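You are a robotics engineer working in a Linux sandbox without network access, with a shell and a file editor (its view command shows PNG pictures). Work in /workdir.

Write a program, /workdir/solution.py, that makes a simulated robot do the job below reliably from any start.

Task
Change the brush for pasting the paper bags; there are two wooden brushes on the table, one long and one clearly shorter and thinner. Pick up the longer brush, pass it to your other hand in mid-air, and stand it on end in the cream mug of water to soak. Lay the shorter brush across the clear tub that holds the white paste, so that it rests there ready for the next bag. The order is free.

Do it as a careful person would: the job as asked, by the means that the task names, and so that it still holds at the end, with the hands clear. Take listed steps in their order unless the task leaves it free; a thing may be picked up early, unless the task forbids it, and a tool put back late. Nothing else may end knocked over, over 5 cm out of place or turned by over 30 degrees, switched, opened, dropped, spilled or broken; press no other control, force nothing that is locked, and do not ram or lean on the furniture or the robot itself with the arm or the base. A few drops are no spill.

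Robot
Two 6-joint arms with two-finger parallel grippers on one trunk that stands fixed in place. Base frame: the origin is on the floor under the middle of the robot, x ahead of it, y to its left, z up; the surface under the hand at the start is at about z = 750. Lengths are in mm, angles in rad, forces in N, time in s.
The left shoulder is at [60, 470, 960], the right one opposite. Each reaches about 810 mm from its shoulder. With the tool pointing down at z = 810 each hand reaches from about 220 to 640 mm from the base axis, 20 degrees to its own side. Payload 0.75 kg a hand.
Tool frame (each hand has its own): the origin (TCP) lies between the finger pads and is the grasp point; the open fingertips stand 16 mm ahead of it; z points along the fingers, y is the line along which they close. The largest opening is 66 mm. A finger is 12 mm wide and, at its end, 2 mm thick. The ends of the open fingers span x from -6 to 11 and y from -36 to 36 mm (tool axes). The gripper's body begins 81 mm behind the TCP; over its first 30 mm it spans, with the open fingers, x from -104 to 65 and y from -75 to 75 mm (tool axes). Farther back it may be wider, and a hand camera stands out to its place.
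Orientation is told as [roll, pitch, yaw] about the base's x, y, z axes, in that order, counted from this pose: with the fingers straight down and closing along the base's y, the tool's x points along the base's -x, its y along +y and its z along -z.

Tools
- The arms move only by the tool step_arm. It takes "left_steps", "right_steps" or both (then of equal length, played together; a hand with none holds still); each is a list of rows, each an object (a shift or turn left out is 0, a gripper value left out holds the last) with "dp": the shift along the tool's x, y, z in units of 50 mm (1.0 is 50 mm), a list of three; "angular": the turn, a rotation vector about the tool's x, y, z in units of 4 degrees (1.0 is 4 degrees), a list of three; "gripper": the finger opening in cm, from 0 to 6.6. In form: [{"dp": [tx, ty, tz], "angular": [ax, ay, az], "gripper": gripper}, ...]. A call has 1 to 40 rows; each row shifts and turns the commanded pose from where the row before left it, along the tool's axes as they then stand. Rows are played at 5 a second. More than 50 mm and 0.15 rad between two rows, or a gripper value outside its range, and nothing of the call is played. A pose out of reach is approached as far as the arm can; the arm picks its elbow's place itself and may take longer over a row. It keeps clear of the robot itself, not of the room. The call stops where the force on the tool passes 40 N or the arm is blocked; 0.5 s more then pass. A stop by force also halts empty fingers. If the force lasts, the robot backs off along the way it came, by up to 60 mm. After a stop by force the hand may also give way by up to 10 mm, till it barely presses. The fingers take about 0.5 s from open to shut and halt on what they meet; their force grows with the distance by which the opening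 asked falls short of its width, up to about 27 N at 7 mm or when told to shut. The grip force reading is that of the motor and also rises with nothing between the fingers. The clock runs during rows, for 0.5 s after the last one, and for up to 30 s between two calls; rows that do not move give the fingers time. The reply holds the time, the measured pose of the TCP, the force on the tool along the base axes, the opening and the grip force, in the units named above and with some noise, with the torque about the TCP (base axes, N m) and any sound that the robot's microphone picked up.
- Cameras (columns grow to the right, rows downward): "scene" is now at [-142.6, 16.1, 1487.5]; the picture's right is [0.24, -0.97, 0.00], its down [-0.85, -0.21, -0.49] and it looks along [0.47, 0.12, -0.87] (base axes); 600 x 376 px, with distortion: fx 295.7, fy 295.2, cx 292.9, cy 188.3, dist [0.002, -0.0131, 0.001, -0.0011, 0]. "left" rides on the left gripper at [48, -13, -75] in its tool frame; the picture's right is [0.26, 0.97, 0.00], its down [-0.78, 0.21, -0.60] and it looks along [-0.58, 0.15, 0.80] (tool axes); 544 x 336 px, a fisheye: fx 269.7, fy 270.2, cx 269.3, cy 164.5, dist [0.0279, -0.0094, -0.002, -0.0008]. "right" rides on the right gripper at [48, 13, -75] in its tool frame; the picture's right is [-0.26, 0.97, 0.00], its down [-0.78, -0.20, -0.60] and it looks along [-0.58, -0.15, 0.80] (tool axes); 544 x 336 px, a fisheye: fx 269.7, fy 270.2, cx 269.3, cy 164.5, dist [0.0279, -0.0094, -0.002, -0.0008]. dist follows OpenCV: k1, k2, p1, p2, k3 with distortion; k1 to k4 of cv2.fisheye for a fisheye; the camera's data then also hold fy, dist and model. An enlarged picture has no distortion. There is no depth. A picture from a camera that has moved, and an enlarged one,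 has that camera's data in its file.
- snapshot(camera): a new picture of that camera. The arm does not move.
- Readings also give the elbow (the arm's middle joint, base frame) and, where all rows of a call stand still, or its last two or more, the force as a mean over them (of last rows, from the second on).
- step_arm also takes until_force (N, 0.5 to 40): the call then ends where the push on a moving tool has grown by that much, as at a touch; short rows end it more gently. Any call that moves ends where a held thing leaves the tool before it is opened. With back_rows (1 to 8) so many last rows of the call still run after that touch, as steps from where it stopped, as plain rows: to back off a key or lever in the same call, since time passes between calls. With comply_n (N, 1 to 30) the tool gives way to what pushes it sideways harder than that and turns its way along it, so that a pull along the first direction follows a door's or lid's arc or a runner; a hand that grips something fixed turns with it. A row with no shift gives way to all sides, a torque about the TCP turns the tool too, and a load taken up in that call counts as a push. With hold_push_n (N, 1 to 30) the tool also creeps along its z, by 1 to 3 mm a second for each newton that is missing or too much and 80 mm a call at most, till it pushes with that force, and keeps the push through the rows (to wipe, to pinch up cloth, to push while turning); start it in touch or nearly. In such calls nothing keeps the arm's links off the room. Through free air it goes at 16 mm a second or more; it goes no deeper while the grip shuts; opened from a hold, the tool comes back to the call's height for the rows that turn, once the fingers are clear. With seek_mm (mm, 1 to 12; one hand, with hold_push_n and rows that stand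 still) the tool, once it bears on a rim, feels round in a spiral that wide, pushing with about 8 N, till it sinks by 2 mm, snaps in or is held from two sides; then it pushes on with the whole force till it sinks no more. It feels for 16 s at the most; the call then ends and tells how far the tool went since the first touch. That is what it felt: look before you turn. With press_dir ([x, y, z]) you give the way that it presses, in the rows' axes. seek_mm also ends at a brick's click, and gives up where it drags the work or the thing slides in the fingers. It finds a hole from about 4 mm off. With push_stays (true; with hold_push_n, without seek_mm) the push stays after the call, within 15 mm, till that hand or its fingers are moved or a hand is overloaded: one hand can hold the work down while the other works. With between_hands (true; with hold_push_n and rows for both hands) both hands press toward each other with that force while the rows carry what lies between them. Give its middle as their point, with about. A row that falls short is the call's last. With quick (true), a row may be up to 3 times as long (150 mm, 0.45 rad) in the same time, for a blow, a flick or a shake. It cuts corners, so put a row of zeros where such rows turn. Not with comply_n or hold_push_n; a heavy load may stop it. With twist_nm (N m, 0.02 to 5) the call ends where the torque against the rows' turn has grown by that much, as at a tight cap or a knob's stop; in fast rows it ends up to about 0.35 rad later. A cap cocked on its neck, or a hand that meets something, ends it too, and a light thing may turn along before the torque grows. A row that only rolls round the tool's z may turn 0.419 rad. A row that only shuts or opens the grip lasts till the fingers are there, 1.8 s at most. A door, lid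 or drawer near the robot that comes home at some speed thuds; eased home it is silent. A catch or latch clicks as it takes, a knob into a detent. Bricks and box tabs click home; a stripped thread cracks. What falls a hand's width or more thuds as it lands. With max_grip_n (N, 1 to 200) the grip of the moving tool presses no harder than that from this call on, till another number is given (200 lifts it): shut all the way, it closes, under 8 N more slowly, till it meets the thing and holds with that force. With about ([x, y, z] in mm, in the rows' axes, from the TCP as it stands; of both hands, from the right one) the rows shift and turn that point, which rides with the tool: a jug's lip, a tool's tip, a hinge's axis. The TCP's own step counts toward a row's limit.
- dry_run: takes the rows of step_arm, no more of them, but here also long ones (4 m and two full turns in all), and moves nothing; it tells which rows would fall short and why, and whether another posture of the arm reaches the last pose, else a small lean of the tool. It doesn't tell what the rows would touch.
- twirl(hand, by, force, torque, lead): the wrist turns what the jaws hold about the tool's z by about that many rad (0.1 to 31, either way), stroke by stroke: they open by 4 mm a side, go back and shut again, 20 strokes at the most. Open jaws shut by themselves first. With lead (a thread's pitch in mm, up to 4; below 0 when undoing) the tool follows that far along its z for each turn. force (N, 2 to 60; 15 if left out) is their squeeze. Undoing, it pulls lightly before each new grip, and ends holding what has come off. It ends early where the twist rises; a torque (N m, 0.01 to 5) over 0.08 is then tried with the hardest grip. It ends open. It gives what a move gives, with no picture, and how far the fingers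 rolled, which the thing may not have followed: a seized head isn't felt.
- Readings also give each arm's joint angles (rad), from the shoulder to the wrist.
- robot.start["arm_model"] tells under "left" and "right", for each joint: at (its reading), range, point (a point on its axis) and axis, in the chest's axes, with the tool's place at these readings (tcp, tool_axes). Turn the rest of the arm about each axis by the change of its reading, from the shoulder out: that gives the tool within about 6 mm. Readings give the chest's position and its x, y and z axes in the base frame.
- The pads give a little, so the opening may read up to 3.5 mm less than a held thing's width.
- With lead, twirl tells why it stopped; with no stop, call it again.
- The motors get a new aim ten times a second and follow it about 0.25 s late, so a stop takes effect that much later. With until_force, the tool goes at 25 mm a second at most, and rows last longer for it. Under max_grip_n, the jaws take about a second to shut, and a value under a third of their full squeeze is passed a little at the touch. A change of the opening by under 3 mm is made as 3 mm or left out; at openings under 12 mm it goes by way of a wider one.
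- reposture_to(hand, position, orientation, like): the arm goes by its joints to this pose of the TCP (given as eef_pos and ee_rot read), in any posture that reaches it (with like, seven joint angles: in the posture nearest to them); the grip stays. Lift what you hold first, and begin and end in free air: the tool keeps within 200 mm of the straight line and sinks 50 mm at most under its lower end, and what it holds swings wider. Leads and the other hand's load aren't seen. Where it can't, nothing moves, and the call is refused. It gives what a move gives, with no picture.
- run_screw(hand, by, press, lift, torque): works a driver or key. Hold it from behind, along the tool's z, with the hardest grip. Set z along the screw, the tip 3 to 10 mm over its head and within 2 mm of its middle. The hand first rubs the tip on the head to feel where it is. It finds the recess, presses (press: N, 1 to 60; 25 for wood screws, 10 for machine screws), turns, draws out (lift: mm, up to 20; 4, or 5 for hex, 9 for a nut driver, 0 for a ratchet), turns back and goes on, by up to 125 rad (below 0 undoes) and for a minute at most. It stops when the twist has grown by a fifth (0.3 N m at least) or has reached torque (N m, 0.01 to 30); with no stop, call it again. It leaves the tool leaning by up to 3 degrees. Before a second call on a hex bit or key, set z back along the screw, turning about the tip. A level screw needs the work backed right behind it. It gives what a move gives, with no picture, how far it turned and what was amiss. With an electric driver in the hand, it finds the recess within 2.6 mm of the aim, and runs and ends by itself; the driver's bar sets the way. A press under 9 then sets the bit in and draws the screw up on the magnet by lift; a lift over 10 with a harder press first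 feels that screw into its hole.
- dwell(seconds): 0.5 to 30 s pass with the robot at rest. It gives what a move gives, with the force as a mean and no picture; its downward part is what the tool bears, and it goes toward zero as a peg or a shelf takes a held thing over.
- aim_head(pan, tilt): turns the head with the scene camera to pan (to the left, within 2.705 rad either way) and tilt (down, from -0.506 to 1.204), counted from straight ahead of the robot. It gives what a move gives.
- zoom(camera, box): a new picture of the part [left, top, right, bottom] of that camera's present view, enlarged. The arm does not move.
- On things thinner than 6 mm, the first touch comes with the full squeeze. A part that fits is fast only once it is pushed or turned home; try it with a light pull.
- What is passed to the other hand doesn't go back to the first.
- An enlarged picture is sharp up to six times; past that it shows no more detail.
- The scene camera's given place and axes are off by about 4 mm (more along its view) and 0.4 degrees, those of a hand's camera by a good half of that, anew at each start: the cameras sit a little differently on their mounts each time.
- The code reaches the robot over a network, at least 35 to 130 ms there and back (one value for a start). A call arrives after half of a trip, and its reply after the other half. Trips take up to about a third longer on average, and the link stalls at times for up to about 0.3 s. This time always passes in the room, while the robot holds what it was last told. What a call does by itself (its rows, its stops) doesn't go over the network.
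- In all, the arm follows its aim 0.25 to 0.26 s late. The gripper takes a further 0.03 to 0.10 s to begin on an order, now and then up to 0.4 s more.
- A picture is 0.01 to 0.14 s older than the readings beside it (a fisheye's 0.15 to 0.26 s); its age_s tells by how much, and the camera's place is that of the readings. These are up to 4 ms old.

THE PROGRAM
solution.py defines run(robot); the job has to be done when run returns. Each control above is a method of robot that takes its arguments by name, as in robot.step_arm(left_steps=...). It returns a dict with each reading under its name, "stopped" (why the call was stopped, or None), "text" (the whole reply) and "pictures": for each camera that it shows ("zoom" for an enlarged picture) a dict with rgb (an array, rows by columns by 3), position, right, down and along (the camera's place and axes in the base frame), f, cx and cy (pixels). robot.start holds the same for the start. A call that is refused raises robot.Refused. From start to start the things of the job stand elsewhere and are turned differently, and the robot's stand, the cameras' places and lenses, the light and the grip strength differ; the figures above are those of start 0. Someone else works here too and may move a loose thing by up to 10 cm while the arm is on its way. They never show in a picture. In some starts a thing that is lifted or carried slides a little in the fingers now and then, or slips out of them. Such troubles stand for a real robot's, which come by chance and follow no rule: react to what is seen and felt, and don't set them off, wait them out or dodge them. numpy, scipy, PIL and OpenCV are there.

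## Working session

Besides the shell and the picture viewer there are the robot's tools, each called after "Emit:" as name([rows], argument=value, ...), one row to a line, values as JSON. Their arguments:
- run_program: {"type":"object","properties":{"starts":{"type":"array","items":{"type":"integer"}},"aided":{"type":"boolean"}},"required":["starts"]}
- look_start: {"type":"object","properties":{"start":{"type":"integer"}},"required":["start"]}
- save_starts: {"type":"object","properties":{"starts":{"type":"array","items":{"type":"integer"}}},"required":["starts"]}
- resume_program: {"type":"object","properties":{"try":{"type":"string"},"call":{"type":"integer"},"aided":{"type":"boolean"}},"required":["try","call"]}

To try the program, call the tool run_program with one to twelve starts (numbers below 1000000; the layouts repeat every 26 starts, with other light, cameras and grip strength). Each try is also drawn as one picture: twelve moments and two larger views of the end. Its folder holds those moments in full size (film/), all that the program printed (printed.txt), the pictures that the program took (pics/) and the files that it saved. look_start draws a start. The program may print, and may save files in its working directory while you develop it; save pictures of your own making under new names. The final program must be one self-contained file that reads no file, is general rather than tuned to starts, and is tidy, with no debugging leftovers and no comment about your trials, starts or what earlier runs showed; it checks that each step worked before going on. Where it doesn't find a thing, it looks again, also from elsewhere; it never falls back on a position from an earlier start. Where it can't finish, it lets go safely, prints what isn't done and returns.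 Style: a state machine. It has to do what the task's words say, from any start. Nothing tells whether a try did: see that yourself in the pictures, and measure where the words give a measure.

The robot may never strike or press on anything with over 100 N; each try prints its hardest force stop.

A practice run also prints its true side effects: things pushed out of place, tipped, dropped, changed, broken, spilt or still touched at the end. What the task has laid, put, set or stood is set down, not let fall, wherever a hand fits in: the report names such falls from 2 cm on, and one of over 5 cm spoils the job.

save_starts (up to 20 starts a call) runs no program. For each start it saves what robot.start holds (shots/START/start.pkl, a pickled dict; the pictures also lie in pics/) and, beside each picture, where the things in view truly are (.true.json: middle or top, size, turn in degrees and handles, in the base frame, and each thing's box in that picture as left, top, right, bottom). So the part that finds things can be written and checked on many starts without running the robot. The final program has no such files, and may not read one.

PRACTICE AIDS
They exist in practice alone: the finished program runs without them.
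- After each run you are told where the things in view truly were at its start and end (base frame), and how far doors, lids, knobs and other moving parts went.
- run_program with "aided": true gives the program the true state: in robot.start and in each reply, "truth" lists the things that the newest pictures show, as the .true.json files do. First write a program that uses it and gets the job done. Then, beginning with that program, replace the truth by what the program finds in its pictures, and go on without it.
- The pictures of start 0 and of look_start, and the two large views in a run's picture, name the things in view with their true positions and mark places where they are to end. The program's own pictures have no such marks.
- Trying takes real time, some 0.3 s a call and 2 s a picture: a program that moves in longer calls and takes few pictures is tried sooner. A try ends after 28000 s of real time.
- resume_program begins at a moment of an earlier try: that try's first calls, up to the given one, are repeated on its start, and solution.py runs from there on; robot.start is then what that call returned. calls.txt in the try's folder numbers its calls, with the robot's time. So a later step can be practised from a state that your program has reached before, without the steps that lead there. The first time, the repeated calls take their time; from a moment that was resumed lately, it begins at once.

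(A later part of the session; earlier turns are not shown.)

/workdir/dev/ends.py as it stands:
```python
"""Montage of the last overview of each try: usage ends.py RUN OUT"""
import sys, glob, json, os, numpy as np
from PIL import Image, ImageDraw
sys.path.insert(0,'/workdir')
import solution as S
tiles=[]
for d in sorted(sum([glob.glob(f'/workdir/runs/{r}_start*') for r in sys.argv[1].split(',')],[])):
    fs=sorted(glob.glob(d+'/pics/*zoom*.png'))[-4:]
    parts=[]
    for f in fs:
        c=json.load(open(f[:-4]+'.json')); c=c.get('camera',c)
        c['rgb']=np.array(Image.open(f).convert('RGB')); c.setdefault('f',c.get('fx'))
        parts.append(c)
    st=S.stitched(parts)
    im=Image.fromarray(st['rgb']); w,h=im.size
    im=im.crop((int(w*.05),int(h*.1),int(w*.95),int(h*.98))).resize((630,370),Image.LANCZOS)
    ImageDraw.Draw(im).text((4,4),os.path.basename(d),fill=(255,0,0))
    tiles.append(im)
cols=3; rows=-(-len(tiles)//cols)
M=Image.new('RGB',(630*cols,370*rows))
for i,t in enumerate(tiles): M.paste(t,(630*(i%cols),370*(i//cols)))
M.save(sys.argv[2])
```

View /workdir/dev/ends063.png

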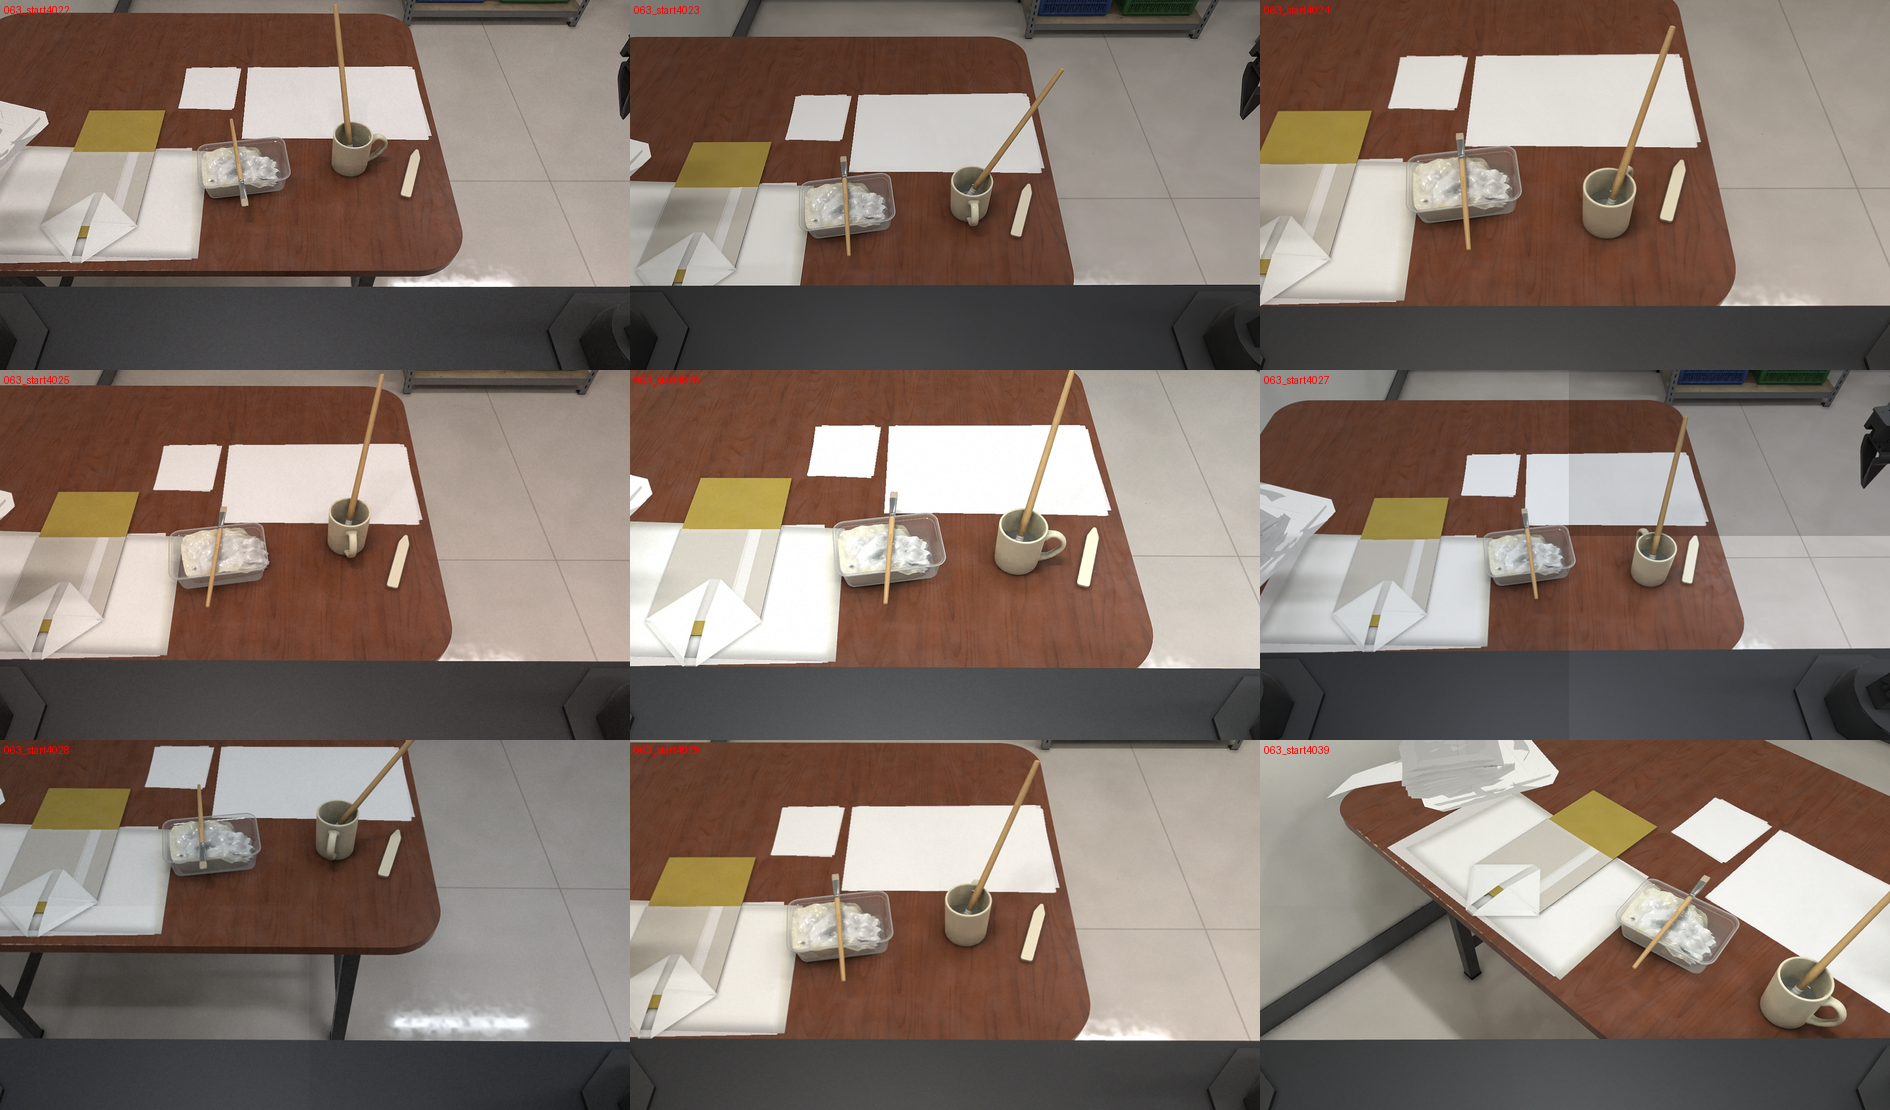

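Emit:
run_program(starts=[4030,4031,4032,4033,4034,4035,4036,4037,4038])

```text
start 4030: the program ran to its end; ended at 199 s after 117 calls; force stops 0; side effects: none; picture: runs/064_start4030/film.png
truly, at the start (base frame, mm): paste brush middle [414.0, 63.0, 811.0], turned 64.0 degrees; mug middle [391.0, -166.0, 797.0], turned -89.0 degrees; narrow brush middle [264.0, -56.0, 755.0], turned -118.0 degrees; paste tub middle [429.0, 64.0, 778.0], turned -81.0 degrees; starch paste middle [424.0, 77.0, 769.0]; bone folder middle [442.0, -289.0, 753.0], turned -18.0 degrees; half-made paper bag middle [368.0, 358.0, 754.0]; card mat middle [375.0, 362.0, 750.0], its own corners [[238.0, 591.0, 750.0], [226.0, 138.0, 750.0], [509.0, 151.0, 750.0], [525.0, 568.0, 750.0]], 100% lying open; cardboard former middle [453.0, 359.0, 753.0], turned -90.0 degrees; paper sheet under the former middle [366.0, 392.0, 751.0], its own corners [[213.0, 618.0, 750.0], [224.0, 149.0, 751.0], [519.0, 189.0, 751.0], [508.0, 610.0, 750.0]], 100% lying open
truly, at the end (base frame, mm): paste brush middle [427.0, -93.0, 903.0], turned -127.0 degrees; mug middle [391.0, -166.0, 797.0], turned -89.0 degrees; narrow brush middle [410.0, 61.0, 810.0], turned 9.0 degrees; paste tub middle [428.0, 64.0, 778.0], turned -81.0 degrees; paper sheet under the former middle [366.0, 392.0, 751.0], its own corners [[213.0, 618.0, 750.0], [224.0, 149.0, 751.0], [519.0, 189.0, 751.0], [508.0, 610.0, 750.0]], 100% lying open; half-made paper bag middle [368.0, 358.0, 754.0]; card mat middle [375.0, 362.0, 750.0], its own corners [[238.0, 591.0, 750.0], [226.0, 138.0, 750.0], [509.0, 151.0, 750.0], [525.0, 568.0, 750.0]], 100% lying open; cardboard former middle [453.0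, 359.0, 753.0], turned -90.0 degrees; bone folder middle [442.0, -289.0, 753.0], turned -18.0 degrees; paper bag middle [475.0, 711.0, 752.0]; paper bag middle [500.0, 750.0, 782.0]; paper bag middle [478.0, 758.0, 775.0]; paper bag middle [479.0, 753.0, 771.0]; paper bag middle [492.0, 755.0, 778.0]; paper bag middle [478.0, 750.0, 768.0]; paper bag middle [473.0, 749.0, 764.0]
Done.

start 4031: the program ran to its end; ended at 153 s after 94 calls; force stops 0; side effects: none; picture: runs/064_start4031/film.png
truly, at the start (base frame, mm): paste brush middle [364.0, 63.0, 811.0], turned 64.0 degrees; mug middle [392.0, -180.0, 797.0], turned -157.0 degrees; narrow brush middle [255.0, -31.0, 755.0], turned 99.0 degrees; paste tub middle [379.0, 64.0, 778.0], turned -81.0 degrees; starch paste middle [374.0, 77.0, 769.0]; half-made paper bag middle [318.0, 358.0, 754.0]; bone folder middle [392.0, -289.0, 753.0], turned -18.0 degrees; card mat middle [325.0, 362.0, 750.0], its own corners [[188.0, 591.0, 750.0], [176.0, 138.0, 750.0], [459.0, 151.0, 750.0], [475.0, 568.0, 750.0]], 100% lying open; cardboard former middle [403.0, 359.0, 753.0], turned -90.0 degrees; paper sheet under the former middle [316.0, 392.0, 751.0], its own corners [[163.0, 618.0, 750.0], [174.0, 149.0, 751.0], [469.0, 189.0, 751.0], [458.0, 610.0, 750.0]], 100% lying open
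truly, at the end (base frame, mm): paste brush middle [395.0, -236.0, 898.0], turned 80.0 degrees; mug middle [392.0, -180.0, 797.0], turned -157.0 degrees; narrow brush middle [365.0, 63.0, 810.0], turned 9.0 degrees; paste tub middle [379.0, 64.0, 778.0], turned -81.0 degrees; paper sheet under the former middle [316.0, 392.0, 751.0], its own corners [[163.0, 618.0, 750.0], [174.0, 149.0, 751.0], [469.0, 189.0, 751.0], [458.0, 610.0, 750.0]], 100% lying open; half-made paper bag middle [318.0, 358.0, 754.0]; card mat middle [325.0, 362.0, 750.0], its own corners [[188.0, 591.0, 750.0], [176.0, 138.0, 750.0], [459.0, 151.0, 750.0], [475.0, 568.0, 750.0]], 100% lying open; cardboard former middle [403.0, 359.0, 753.0], turned -90.0 degrees; bone folder middle [392.0, -289.0, 753.0], turned -18.0 degrees; paper bag middle [425.0, 711.0, 752.0]; paper bag middle [450.0, 750.0, 782.0]; paper bag middle [442.0, 755.0, 778.0]; paper bag middle [428.0, 758.0, 775.0]; paper bag middle [429.0, 753.0, 771.0]; paper bag middle [428.0, 750.0, 768.0]; paper bag middle [423.0, 749.0, 764.0]
Done.

start 4032: the program ran to its end; ended at 154 s after 95 calls; force stops 0; side effects: none; picture: runs/064_start4032/film.png
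truly, at the start (base frame, mm): paste brush middle [414.0, 163.0, 811.0], turned 64.0 degrees; mug middle [424.0, -69.0, 797.0], turned 30.0 degrees; narrow brush middle [243.0, 45.0, 755.0], turned -113.0 degrees; paste tub middle [429.0, 163.0, 778.0], turned -81.0 degrees; starch paste middle [424.0, 177.0, 769.0]; bone folder middle [442.0, -189.0, 753.0], turned -18.0 degrees; half-made paper bag middle [368.0, 458.0, 754.0]; card mat middle [375.0, 462.0, 750.0], its own corners [[238.0, 691.0, 750.0], [226.0, 238.0, 750.0], [509.0, 251.0, 750.0], [525.0, 668.0, 750.0]], 100% lying open; cardboard former middle [453.0, 459.0, 753.0], turned -90.0 degrees; paper sheet under the former middle [366.0, 492.0, 751.0], its own corners [[213.0, 718.0, 750.0], [224.0, 249.0, 751.0], [519.0, 289.0, 751.0], [508.0, 710.0, 750.0]], 100% lying open; spare blank middle [681.0, -34.0, 751.0], its own corners [[551.0, 178.0, 751.0], [546.0, -242.0, 751.0], [811.0, -245.0, 751.0], [816.0, 175.0, 751.0]], 100% lying open; spare blank middle [683.0, -38.0, 752.0], its own corners [[555.0, 175.0, 752.0], [546.0, -245.0, 752.0], [811.0, -250.0, 752.0], [820.0, 170.0, 752.0]], 100% lying open; small paper sheet middle [732.0, 272.0, 751.0], its own corners [[655.0, 341.0, 751.0], [648.0, 212.0, 751.0], [808.0, 203.0, 751.0], [815.0, 333.0, 751.0]], 100% lying open; spare blank middle [683.0, -35.0, 750.0], its own corners [[556.0, 178.0, 750.0], [546.0, -242.0, 750.0], [811.0, -249.0, 751.0], [821.0, 171.0, 750.0]], 100% lying open; small paper sheet middle [733.0, 274.0, 751.0], its own corners [[653.0, 338.0, 751.0], [654.0, 208.0, 751.0], [814.0, 210.0, 751.0], [813.0, 340.0, 751.0]], 100% lying open; spare blank middle [684.0, -28.0, 751.0], its own corners [[549.0, 181.0, 751.0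], [554.0, -239.0, 751.0], [819.0, -237.0, 751.0], [814.0, 183.0, 751.0]], 100% lying open
truly, at the end (base frame, mm): paste brush middle [471.0, -101.0, 901.0], turned 160.0 degrees; mug middle [424.0, -69.0, 797.0], turned 30.0 degrees; narrow brush middle [424.0, 163.0, 810.0], turned 8.0 degrees; paste tub middle [429.0, 164.0, 778.0], turned -81.0 degrees; half-made paper bag middle [368.0, 458.0, 754.0]; paper sheet under the former middle [366.0, 492.0, 751.0], its own corners [[213.0, 718.0, 750.0], [224.0, 249.0, 751.0], [519.0, 289.0, 751.0], [508.0, 710.0, 750.0]], 100% lying open; card mat middle [375.0, 462.0, 750.0], its own corners [[238.0, 691.0, 750.0], [226.0, 238.0, 750.0], [509.0, 251.0, 750.0], [525.0, 668.0, 750.0]], 100% lying open; cardboard former middle [453.0, 459.0, 753.0], turned -90.0 degrees; starch paste middle [425.0, 175.0, 769.0]
Done.

start 4033: the program ran to its end; ended at 166 s after 89 calls; force stops 0; side effects: none; picture: runs/064_start4033/film.png
truly, at the start (base frame, mm): paste brush middle [264.0, 338.0, 811.0], turned 109.0 degrees; mug middle [412.0, 158.0, 797.0], turned -135.0 degrees; narrow brush middle [239.0, 183.0, 755.0], turned 138.0 degrees; paste tub middle [282.0, 349.0, 778.0], turned -35.0 degrees; starch paste middle [273.0, 355.0, 769.0]; cardboard former middle [67.0, 574.0, 753.0], turned -45.0 degrees; card mat middle [9.0, 521.0, 750.0], its own corners [[-249.0, 586.0, 750.0], [63.0, 258.0, 750.0], [253.0, 467.0, 750.0], [-30.0, 773.0, 750.0]], 100% lying open; paper sheet under the former middle [-18.0, 536.0, 751.0], its own corners [[-286.0, 587.0, 750.0], [53.0, 264.0, 751.0], [233.0, 501.0, 751.0], [-72.0, 791.0, 750.0]], 100% lying open; small paper sheet middle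 [395.0, 639.0, 751.0], its own corners [[292.0, 634.0, 751.0], [379.0, 537.0, 751.0], [498.0, 644.0, 751.0], [411.0, 741.0, 751.0]], 100% lying open; small paper sheet middle [395.0, 642.0, 751.0], its own corners [[293.0, 630.0, 751.0], [386.0, 539.0, 751.0], [498.0, 653.0, 751.0], [405.0, 744.0, 751.0]], 100% lying open; small paper sheet middle [395.0, 644.0, 751.0], its own corners [[293.0, 632.0, 751.0], [386.0, 542.0, 751.0], [497.0, 657.0, 751.0], [404.0, 747.0, 751.0]], 100% lying open; small paper sheet middle [402.0, 641.0, 750.0], its own corners [[299.0, 634.0, 750.0], [388.0, 539.0, 750.0], [505.0, 648.0, 750.0], [416.0, 744.0, 750.0]], 100% lying open; spare blank middle [574.0, 393.0, 751.0], its own corners [[331.0, 446.0, 751.0], [631.0, 152.0, 751.0], [817.0, 341.0, 751.0], [517.0, 635.0, 751.0]], 100% lying open; spare blank middle [578.0, 397.0, 751.0], its own corners [[334.0, 447.0, 751.0], [637.0, 156.0, 751.0], [821.0, 346.0, 751.0], [519.0, 638.0, 751.0]], 100% lying open; spare blank middle [576.0, 387.0, 751.0], its own corners [[335.0, 445.0, 751.0], [628.0, 145.0, 751.0], [818.0, 330.0, 751.0], [524.0, 630.0, 751.0]], 100% lying open; spare blank middle [580.0, 386.0, 752.0], its own corners [[339.0, 446.0, 752.0], [630.0, 142.0, 752.0], [821.0, 326.0, 752.0], [530.0, 629.0, 752.0]], 100% lying open
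truly, at the end (base frame, mm): paste brush middle [463.0, 119.0, 898.0], turned 128.0 degrees; mug middle [412.0, 158.0, 797.0], turned -135.0 degrees; narrow brush middle [288.0, 358.0, 810.0], turned -125.0 degrees; paste tub middle [282.0, 349.0, 778.0], turned -35.0 degrees; starch paste middle [273.0, 355.0, 769.0]; small paper sheet middle [395.0, 639.0, 751.0], its own corners [[292.0, 634.0, 751.0], [379.0, 537.0, 751.0], [498.0, 644.0, 751.0], [411.0, 741.0, 751.0]], 100% lying open; small paper sheet middle [395.0, 642.0, 751.0], its own corners [[293.0, 630.0, 751.0], [386.0, 539.0, 751.0], [498.0, 653.0, 751.0], [405.0, 744.0, 751.0]], 100% lying open; small paper sheet middle [402.0, 641.0, 750.0], its own corners [[299.0, 634.0, 750.0], [388.0, 539.0, 750.0], [505.0, 648.0, 750.0], [416.0, 744.0, 750.0]], 100% lying open; small paper sheet middle [395.0, 644.0, 751.0], its own corners [[293.0, 632.0, 751.0], [386.0, 542.0, 751.0], [497.0, 657.0, 751.0], [404.0, 747.0, 751.0]], 100% lying open; spare blank middle [574.0, 393.0, 751.0], its own corners [[331.0, 446.0, 751.0], [631.0, 152.0, 751.0], [817.0, 341.0, 751.0], [517.0, 635.0, 751.0]], 100% lying open; spare blank middle [578.0, 397.0, 751.0], its own corners [[334.0, 447.0, 751.0], [637.0, 156.0, 751.0], [821.0, 346.0, 751.0], [519.0, 638.0, 751.0]], 100% lying open; spare blank middle [576.0, 387.0, 751.0], its own corners [[335.0, 445.0, 751.0], [628.0, 145.0, 751.0], [818.0, 330.0, 751.0], [524.0, 630.0, 751.0]], 100% lying open; spare blank middle [579.0, 388.0, 750.0], its own corners [[338.0, 448.0, 750.0], [628.0, 144.0, 750.0], [820.0, 327.0, 751.0], [530.0, 631.0, 750.0]], 100% lying open; spare blank middle [580.0, 386.0, 752.0], its own corners [[339.0, 446.0, 752.0], [630.0, 142.0,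 752.0], [821.0, 326.0, 752.0], [530.0, 629.0, 752.0]], 100% lying open; spare blank middle [585.0, 387.0, 750.0], its own corners [[341.0, 436.0, 750.0], [646.0, 147.0, 750.0], [829.0, 339.0, 750.0], [524.0, 628.0, 750.0]], 100% lying open; cardboard former middle [67.0, 574.0, 753.0], turned -45.0 degrees
Done.

start 4034: the program ran to its end; ended at 148 s after 88 calls; force stops 0; side effects: none; picture: runs/064_start4034/film.png
truly, at the start (base frame, mm): paste brush middle [364.0, 113.0, 811.0], turned 64.0 degrees; mug middle [372.0, -128.0, 797.0], turned 165.0 degrees; narrow brush middle [250.0, -111.0, 755.0], turned 91.0 degrees; paste tub middle [379.0, 114.0, 778.0], turned -81.0 degrees; starch paste middle [374.0, 127.0, 769.0]; bone folder middle [392.0, -239.0, 753.0], turned -18.0 degrees; half-made paper bag middle [318.0, 408.0, 754.0]; card mat middle [325.0, 412.0, 750.0], its own corners [[188.0, 641.0, 750.0], [176.0, 188.0, 750.0], [459.0, 201.0, 750.0], [475.0, 618.0, 750.0]], 100% lying open; cardboard former middle [403.0, 409.0, 753.0], turned -90.0 degrees; spare blank middle [631.0, -84.0, 751.0], its own corners [[501.0, 128.0, 751.0], [496.0, -292.0, 751.0], [761.0, -295.0, 751.0], [766.0, 125.0, 751.0]], 100% lying open; spare blank middle [633.0, -87.0, 752.0], its own corners [[505.0, 125.0, 752.0], [496.0, -295.0, 752.0], [761.0, -300.0, 752.0], [770.0, 120.0, 752.0]], 100% lying open; spare blank middle [633.0, -85.0, 750.0], its own corners [[506.0, 128.0, 750.0], [496.0, -292.0, 750.0], [761.0, -298.0, 751.0], [771.0, 121.0, 750.0]], 100% lying open; spare blank middle [634.0, -78.0, 751.0], its own corners [[499.0, 131.0, 751.0], [504.0, -289.0, 751.0], [769.0, -286.0, 751.0], [764.0, 134.0, 751.0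]], 100% lying open; spare blank middle [637.0, -90.0, 750.0], its own corners [[500.0, 117.0, 750.0], [511.0, -303.0, 750.0], [775.0, -296.0, 750.0], [764.0, 124.0, 750.0]], 100% lying open; paper sheet under the former middle [316.0, 442.0, 751.0], its own corners [[163.0, 668.0, 750.0], [174.0, 199.0, 751.0], [469.0, 239.0, 751.0], [458.0, 660.0, 750.0]], 100% lying open; spare blank middle [639.0, -78.0, 751.0], its own corners [[503.0, 130.0, 751.0], [510.0, -290.0, 751.0], [775.0, -285.0, 751.0], [768.0, 135.0, 751.0]], 100% lying open
truly, at the end (base frame, mm): paste brush middle [446.0, -103.0, 898.0], turned -154.0 degrees; mug middle [372.0, -129.0, 797.0], turned 165.0 degrees; narrow brush middle [359.0, 103.0, 810.0], turned 18.0 degrees; paste tub middle [379.0, 114.0, 778.0], turned -81.0 degrees; paper sheet under the former middle [316.0, 442.0, 751.0], its own corners [[163.0, 668.0, 750.0], [174.0, 199.0, 751.0], [469.0, 239.0, 751.0], [458.0, 660.0, 750.0]], 100% lying open; half-made paper bag middle [318.0, 408.0, 754.0]; card mat middle [325.0, 412.0, 750.0], its own corners [[188.0, 641.0, 750.0], [176.0, 188.0, 750.0], [459.0, 201.0, 750.0], [475.0, 618.0, 750.0]], 100% lying open; cardboard former middle [403.0, 409.0, 753.0], turned -90.0 degrees; bone folder middle [392.0, -239.0, 753.0], turned -18.0 degrees; paper bag middle [425.0, 761.0, 752.0]; paper bag middle [522.0, 722.0, 753.0]; paper bag middle [450.0, 800.0, 782.0]; paper bag middle [442.0, 805.0, 778.0]; paper bag middle [429.0, 803.0, 771.0]; paper bag middle [428.0, 800.0, 768.0]; paper bag middle [428.0, 808.0, 775.0]
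Done.

start 4035: the program ran to its end; ended at 172 s after 102 calls; force stops 0; side effects: none; picture: runs/064_start4035/film.png
truly, at the start (base frame, mm): paste brush middle [464.0, 113.0, 811.0], turned 64.0 degrees; mug middle [461.0, -114.0, 797.0], turned -159.0 degrees; narrow brush middle [288.0, -77.0, 755.0], turned -112.0 degrees; paste tub middle [479.0, 114.0, 778.0], turned -81.0 degrees; starch paste middle [474.0, 127.0, 769.0]; bone folder middle [492.0, -239.0, 753.0], turned -18.0 degrees
truly, at the end (base frame, mm): paste brush middle [539.0, -126.0, 899.0], turned 166.0 degrees; mug middle [461.0, -114.0, 797.0], turned -159.0 degrees; narrow brush middle [469.0, 113.0, 810.0], turned 10.0 degrees; paste tub middle [479.0, 114.0, 778.0], turned -81.0 degrees; paper sheet under the former middle [416.0, 442.0, 751.0], its own corners [[263.0, 668.0, 750.0], [274.0, 199.0, 751.0], [569.0, 239.0, 751.0], [558.0, 660.0, 750.0]], 100% lying open; half-made paper bag middle [418.0, 408.0, 754.0]; card mat middle [425.0, 412.0, 750.0], its own corners [[288.0, 641.0, 750.0], [276.0, 188.0, 750.0], [559.0, 201.0, 750.0], [575.0, 618.0, 750.0]], 100% lying open; cardboard former middle [503.0, 409.0, 753.0], turned -90.0 degrees; bone folder middle [492.0, -239.0, 753.0], turned -18.0 degrees
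pick_narrow: no hand can take the narrow brush as it lies
Done.

start 4036: the program ran to its end; ended at 149 s after 96 calls; force stops 0; side effects: none; picture: runs/064_start4036/film.png
truly, at the start (base frame, mm): paste brush middle [414.0, 163.0, 811.0], turned 64.0 degrees; mug middle [440.0, -48.0, 797.0], turned -90.0 degrees; narrow brush middle [238.0, 90.0, 755.0], turned -76.0 degrees; paste tub middle [429.0, 163.0, 778.0], turned -81.0 degrees; bone folder middle [442.0, -189.0, 753.0], turned -18.0 degrees; half-made paper bag middle [368.0, 458.0, 754.0]; card mat middle [375.0, 462.0, 750.0], its own corners [[238.0, 691.0, 750.0], [226.0, 238.0, 750.0], [509.0, 251.0, 750.0], [525.0, 668.0, 750.0]], 100% lying open; paper sheet under the former middle [366.0, 492.0, 751.0], its own corners [[213.0, 718.0, 750.0], [224.0, 249.0, 751.0], [519.0, 289.0, 751.0], [508.0, 710.0, 750.0]], 100% lying open; starch paste middle [424.0, 177.0, 769.0]; cardboard former middle [453.0, 459.0, 753.0], turned -90.0 degrees; spare blank middle [681.0, -34.0, 751.0], its own corners [[551.0, 178.0, 751.0], [546.0, -242.0, 751.0], [811.0, -245.0, 751.0], [816.0, 175.0, 751.0]], 100% lying open; spare blank middle [683.0, -38.0, 752.0], its own corners [[555.0, 175.0, 752.0], [546.0, -245.0, 752.0], [811.0, -250.0, 752.0], [820.0, 170.0, 752.0]], 100% lying open; spare blank middle [683.0, -35.0, 750.0], its own corners [[556.0, 178.0, 750.0], [546.0, -242.0, 750.0], [811.0, -249.0, 751.0], [821.0, 171.0, 750.0]], 100% lying open; spare blank middle [684.0, -28.0, 751.0], its own corners [[549.0, 181.0, 751.0], [554.0, -239.0, 751.0], [819.0, -237.0, 751.0], [814.0, 183.0, 751.0]], 100% lying open; spare blank middle [687.0, -40.0, 750.0], its own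 corners [[550.0, 166.0, 750.0], [560.0, -253.0, 750.0], [825.0, -247.0, 750.0], [814.0, 173.0, 750.0]], 100% lying open; spare blank middle [689.0, -28.0, 751.0], its own corners [[553.0, 180.0, 751.0], [560.0, -240.0, 751.0], [825.0, -236.0, 751.0], [818.0, 184.0, 751.0]], 100% lying open
truly, at the end (base frame, mm): paste brush middle [503.0, -37.0, 898.0], turned 172.0 degrees; mug middle [440.0, -48.0, 797.0], turned -90.0 degrees; narrow brush middle [416.0, 158.0, 810.0], turned 9.0 degrees; paste tub middle [429.0, 164.0, 778.0], turned -81.0 degrees; half-made paper bag middle [368.0, 458.0, 754.0]; paper sheet under the former middle [366.0, 492.0, 751.0], its own corners [[213.0, 718.0, 750.0], [224.0, 249.0, 751.0], [519.0, 289.0, 751.0], [508.0, 710.0, 750.0]], 100% lying open; card mat middle [375.0, 462.0, 750.0], its own corners [[238.0, 691.0, 750.0], [226.0, 238.0, 750.0], [509.0, 251.0, 750.0], [525.0, 668.0, 750.0]], 100% lying open; cardboard former middle [453.0, 459.0, 753.0], turned -90.0 degrees; starch paste middle [429.0, 171.0, 770.0]
Done.

start 4037: the program ran to its end; ended at 153 s after 93 calls; force stops 0; side effects: none; picture: runs/064_start4037/film.png
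truly, at the start (base frame, mm): paste brush middle [464.0, 13.0, 811.0], turned 64.0 degrees; mug middle [487.0, -227.0, 797.0], turned 168.0 degrees; narrow brush middle [320.0, -26.0, 755.0], turned -63.0 degrees; paste tub middle [479.0, 14.0, 778.0], turned -81.0 degrees; starch paste middle [474.0, 27.0, 769.0]; half-made paper bag middle [418.0, 308.0, 754.0]; card mat middle [425.0, 312.0, 750.0], its own corners [[288.0, 541.0, 750.0], [276.0, 88.0, 750.0], [559.0, 101.0, 750.0], [575.0, 518.0, 750.0]], 100% lying open; paper sheet under the former middle [416.0, 342.0, 751.0], its own corners [[263.0, 568.0, 750.0], [274.0, 99.0, 751.0], [569.0, 139.0, 751.0], [558.0, 560.0, 750.0]], 100% lying open; bone folder middle [492.0, -339.0, 753.0], turned -18.0 degrees; cardboard former middle [503.0, 309.0, 753.0], turned -90.0 degrees
truly, at the end (base frame, mm): paste brush middle [548.0, -278.0, 901.0], turned 124.0 degrees; mug middle [487.0, -227.0, 797.0], turned 168.0 degrees; narrow brush middle [468.0, 35.0, 810.0], turned 9.0 degrees; paste tub middle [479.0, 14.0, 778.0], turned -81.0 degrees; paper sheet under the former middle [416.0, 342.0, 751.0], its own corners [[263.0, 568.0, 750.0], [274.0, 99.0, 751.0], [569.0, 139.0, 751.0], [558.0, 560.0, 750.0]], 100% lying open; half-made paper bag middle [418.0, 308.0, 754.0]; card mat middle [425.0, 312.0, 750.0], its own corners [[288.0, 541.0, 750.0], [276.0, 88.0, 750.0], [559.0, 101.0, 750.0], [575.0, 518.0, 750.0]], 100% lying open; bone folder middle [492.0, -339.0, 753.0], turned -18.0 degrees; cardboard former middle [503.0, 309.0, 753.0], turned -90.0 degrees; paper bag middle [525.0, 661.0, 752.0]; paper bag middle [550.0, 700.0, 782.0]; paper bag middle [528.0, 708.0, 775.0]; paper bag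 middle [529.0, 703.0, 771.0]; paper bag middle [528.0, 700.0, 768.0]; paper bag middle [523.0, 699.0, 764.0]; paper bag middle [542.0, 705.0, 778.0]
Done.

start 4038: the program ran to its end; ended at 204 s after 112 calls; force stops 0; side effects: none; picture: runs/064_start4038/film.png
truly, at the start (base frame, mm): paste brush middle [414.0, 63.0, 811.0], turned 64.0 degrees; mug middle [388.0, -186.0, 797.0], turned 2.0 degrees; narrow brush middle [239.0, -112.0, 755.0], turned -95.0 degrees; paste tub middle [429.0, 64.0, 778.0], turned -81.0 degrees; starch paste middle [424.0, 77.0, 769.0]; bone folder middle [442.0, -289.0, 753.0], turned -18.0 degrees; half-made paper bag middle [368.0, 358.0, 754.0]; card mat middle [375.0, 362.0, 750.0], its own corners [[238.0, 591.0, 750.0], [226.0, 138.0, 750.0], [509.0, 151.0, 750.0], [525.0, 568.0, 750.0]], 100% lying open; cardboard former middle [453.0, 359.0, 753.0], turned -90.0 degrees; paper sheet under the former middle [366.0, 392.0, 751.0], its own corners [[213.0, 618.0, 750.0], [224.0, 149.0, 751.0], [519.0, 189.0, 751.0], [508.0, 610.0, 750.0]], 100% lying open
truly, at the end (base frame, mm): paste brush middle [411.0, -137.0, 898.0], turned -131.0 degrees; mug middle [388.0, -186.0, 797.0], turned 2.0 degrees; narrow brush middle [446.0, 43.0, 810.0], turned 179.0 degrees; paste tub middle [429.0, 64.0, 778.0], turned -81.0 degrees; paper sheet under the former middle [366.0, 392.0, 751.0], its own corners [[213.0, 618.0, 750.0], [224.0, 149.0, 751.0], [519.0, 189.0, 751.0], [508.0, 610.0, 750.0]], 100% lying open; half-made paper bag middle [368.0, 358.0, 754.0]; card mat middle [375.0, 362.0, 750.0], its own corners [[238.0, 591.0, 750.0], [226.0, 138.0, 750.0], [509.0, 151.0, 750.0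], [525.0, 568.0, 750.0]], 100% lying open; cardboard former middle [453.0, 359.0, 753.0], turned -90.0 degrees; bone folder middle [442.0, -289.0, 753.0], turned -18.0 degrees; paper bag middle [475.0, 711.0, 752.0]; paper bag middle [500.0, 750.0, 782.0]; paper bag middle [478.0, 758.0, 775.0]; paper bag middle [479.0, 753.0, 771.0]; paper bag middle [492.0, 755.0, 778.0]; paper bag middle [478.0, 750.0, 768.0]; paper bag middle [473.0, 749.0, 764.0]
pick_narrow: the narrow brush is no longer where it was
Done.
```

```bash
cd /workdir && python3 dev/ends.py 064 dev/ends064.png 2>/dev/null; md5sum solution.py solution_final_v5.py; grep -n -i -E "dbg|truth|open\('|pickle|start [0-9]" solution.py | head; sed -n 1,22p solution.py
```

```text
e94d9fb409eb895686ef027dc5930887  solution.py
e94d9fb409eb895686ef027dc5930887  solution_final_v5.py
"""Change the pasting brush.

The long brush is picked up, passed to the other hand and stood in the mug; the
narrow one is laid across the paste tub. Lengths are in mm, angles in rad, and
poses are 4 x 4 matrices in the base frame (most functions take stacks of them).
"""
from collections import Counter, defaultdict
from dataclasses import dataclass, replace

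import cv2
import numpy as np
from scipy import ndimage
from scipy.optimize import least_squares
from scipy.spatial.transform import Rotation

X, Y, Z = np.eye(3)
DEG = np.pi / 180
HANDS = ("left", "right")
OTHER = {"left": "right", "right": "left"}

# The things of the job.
TABLE = 750.0
```

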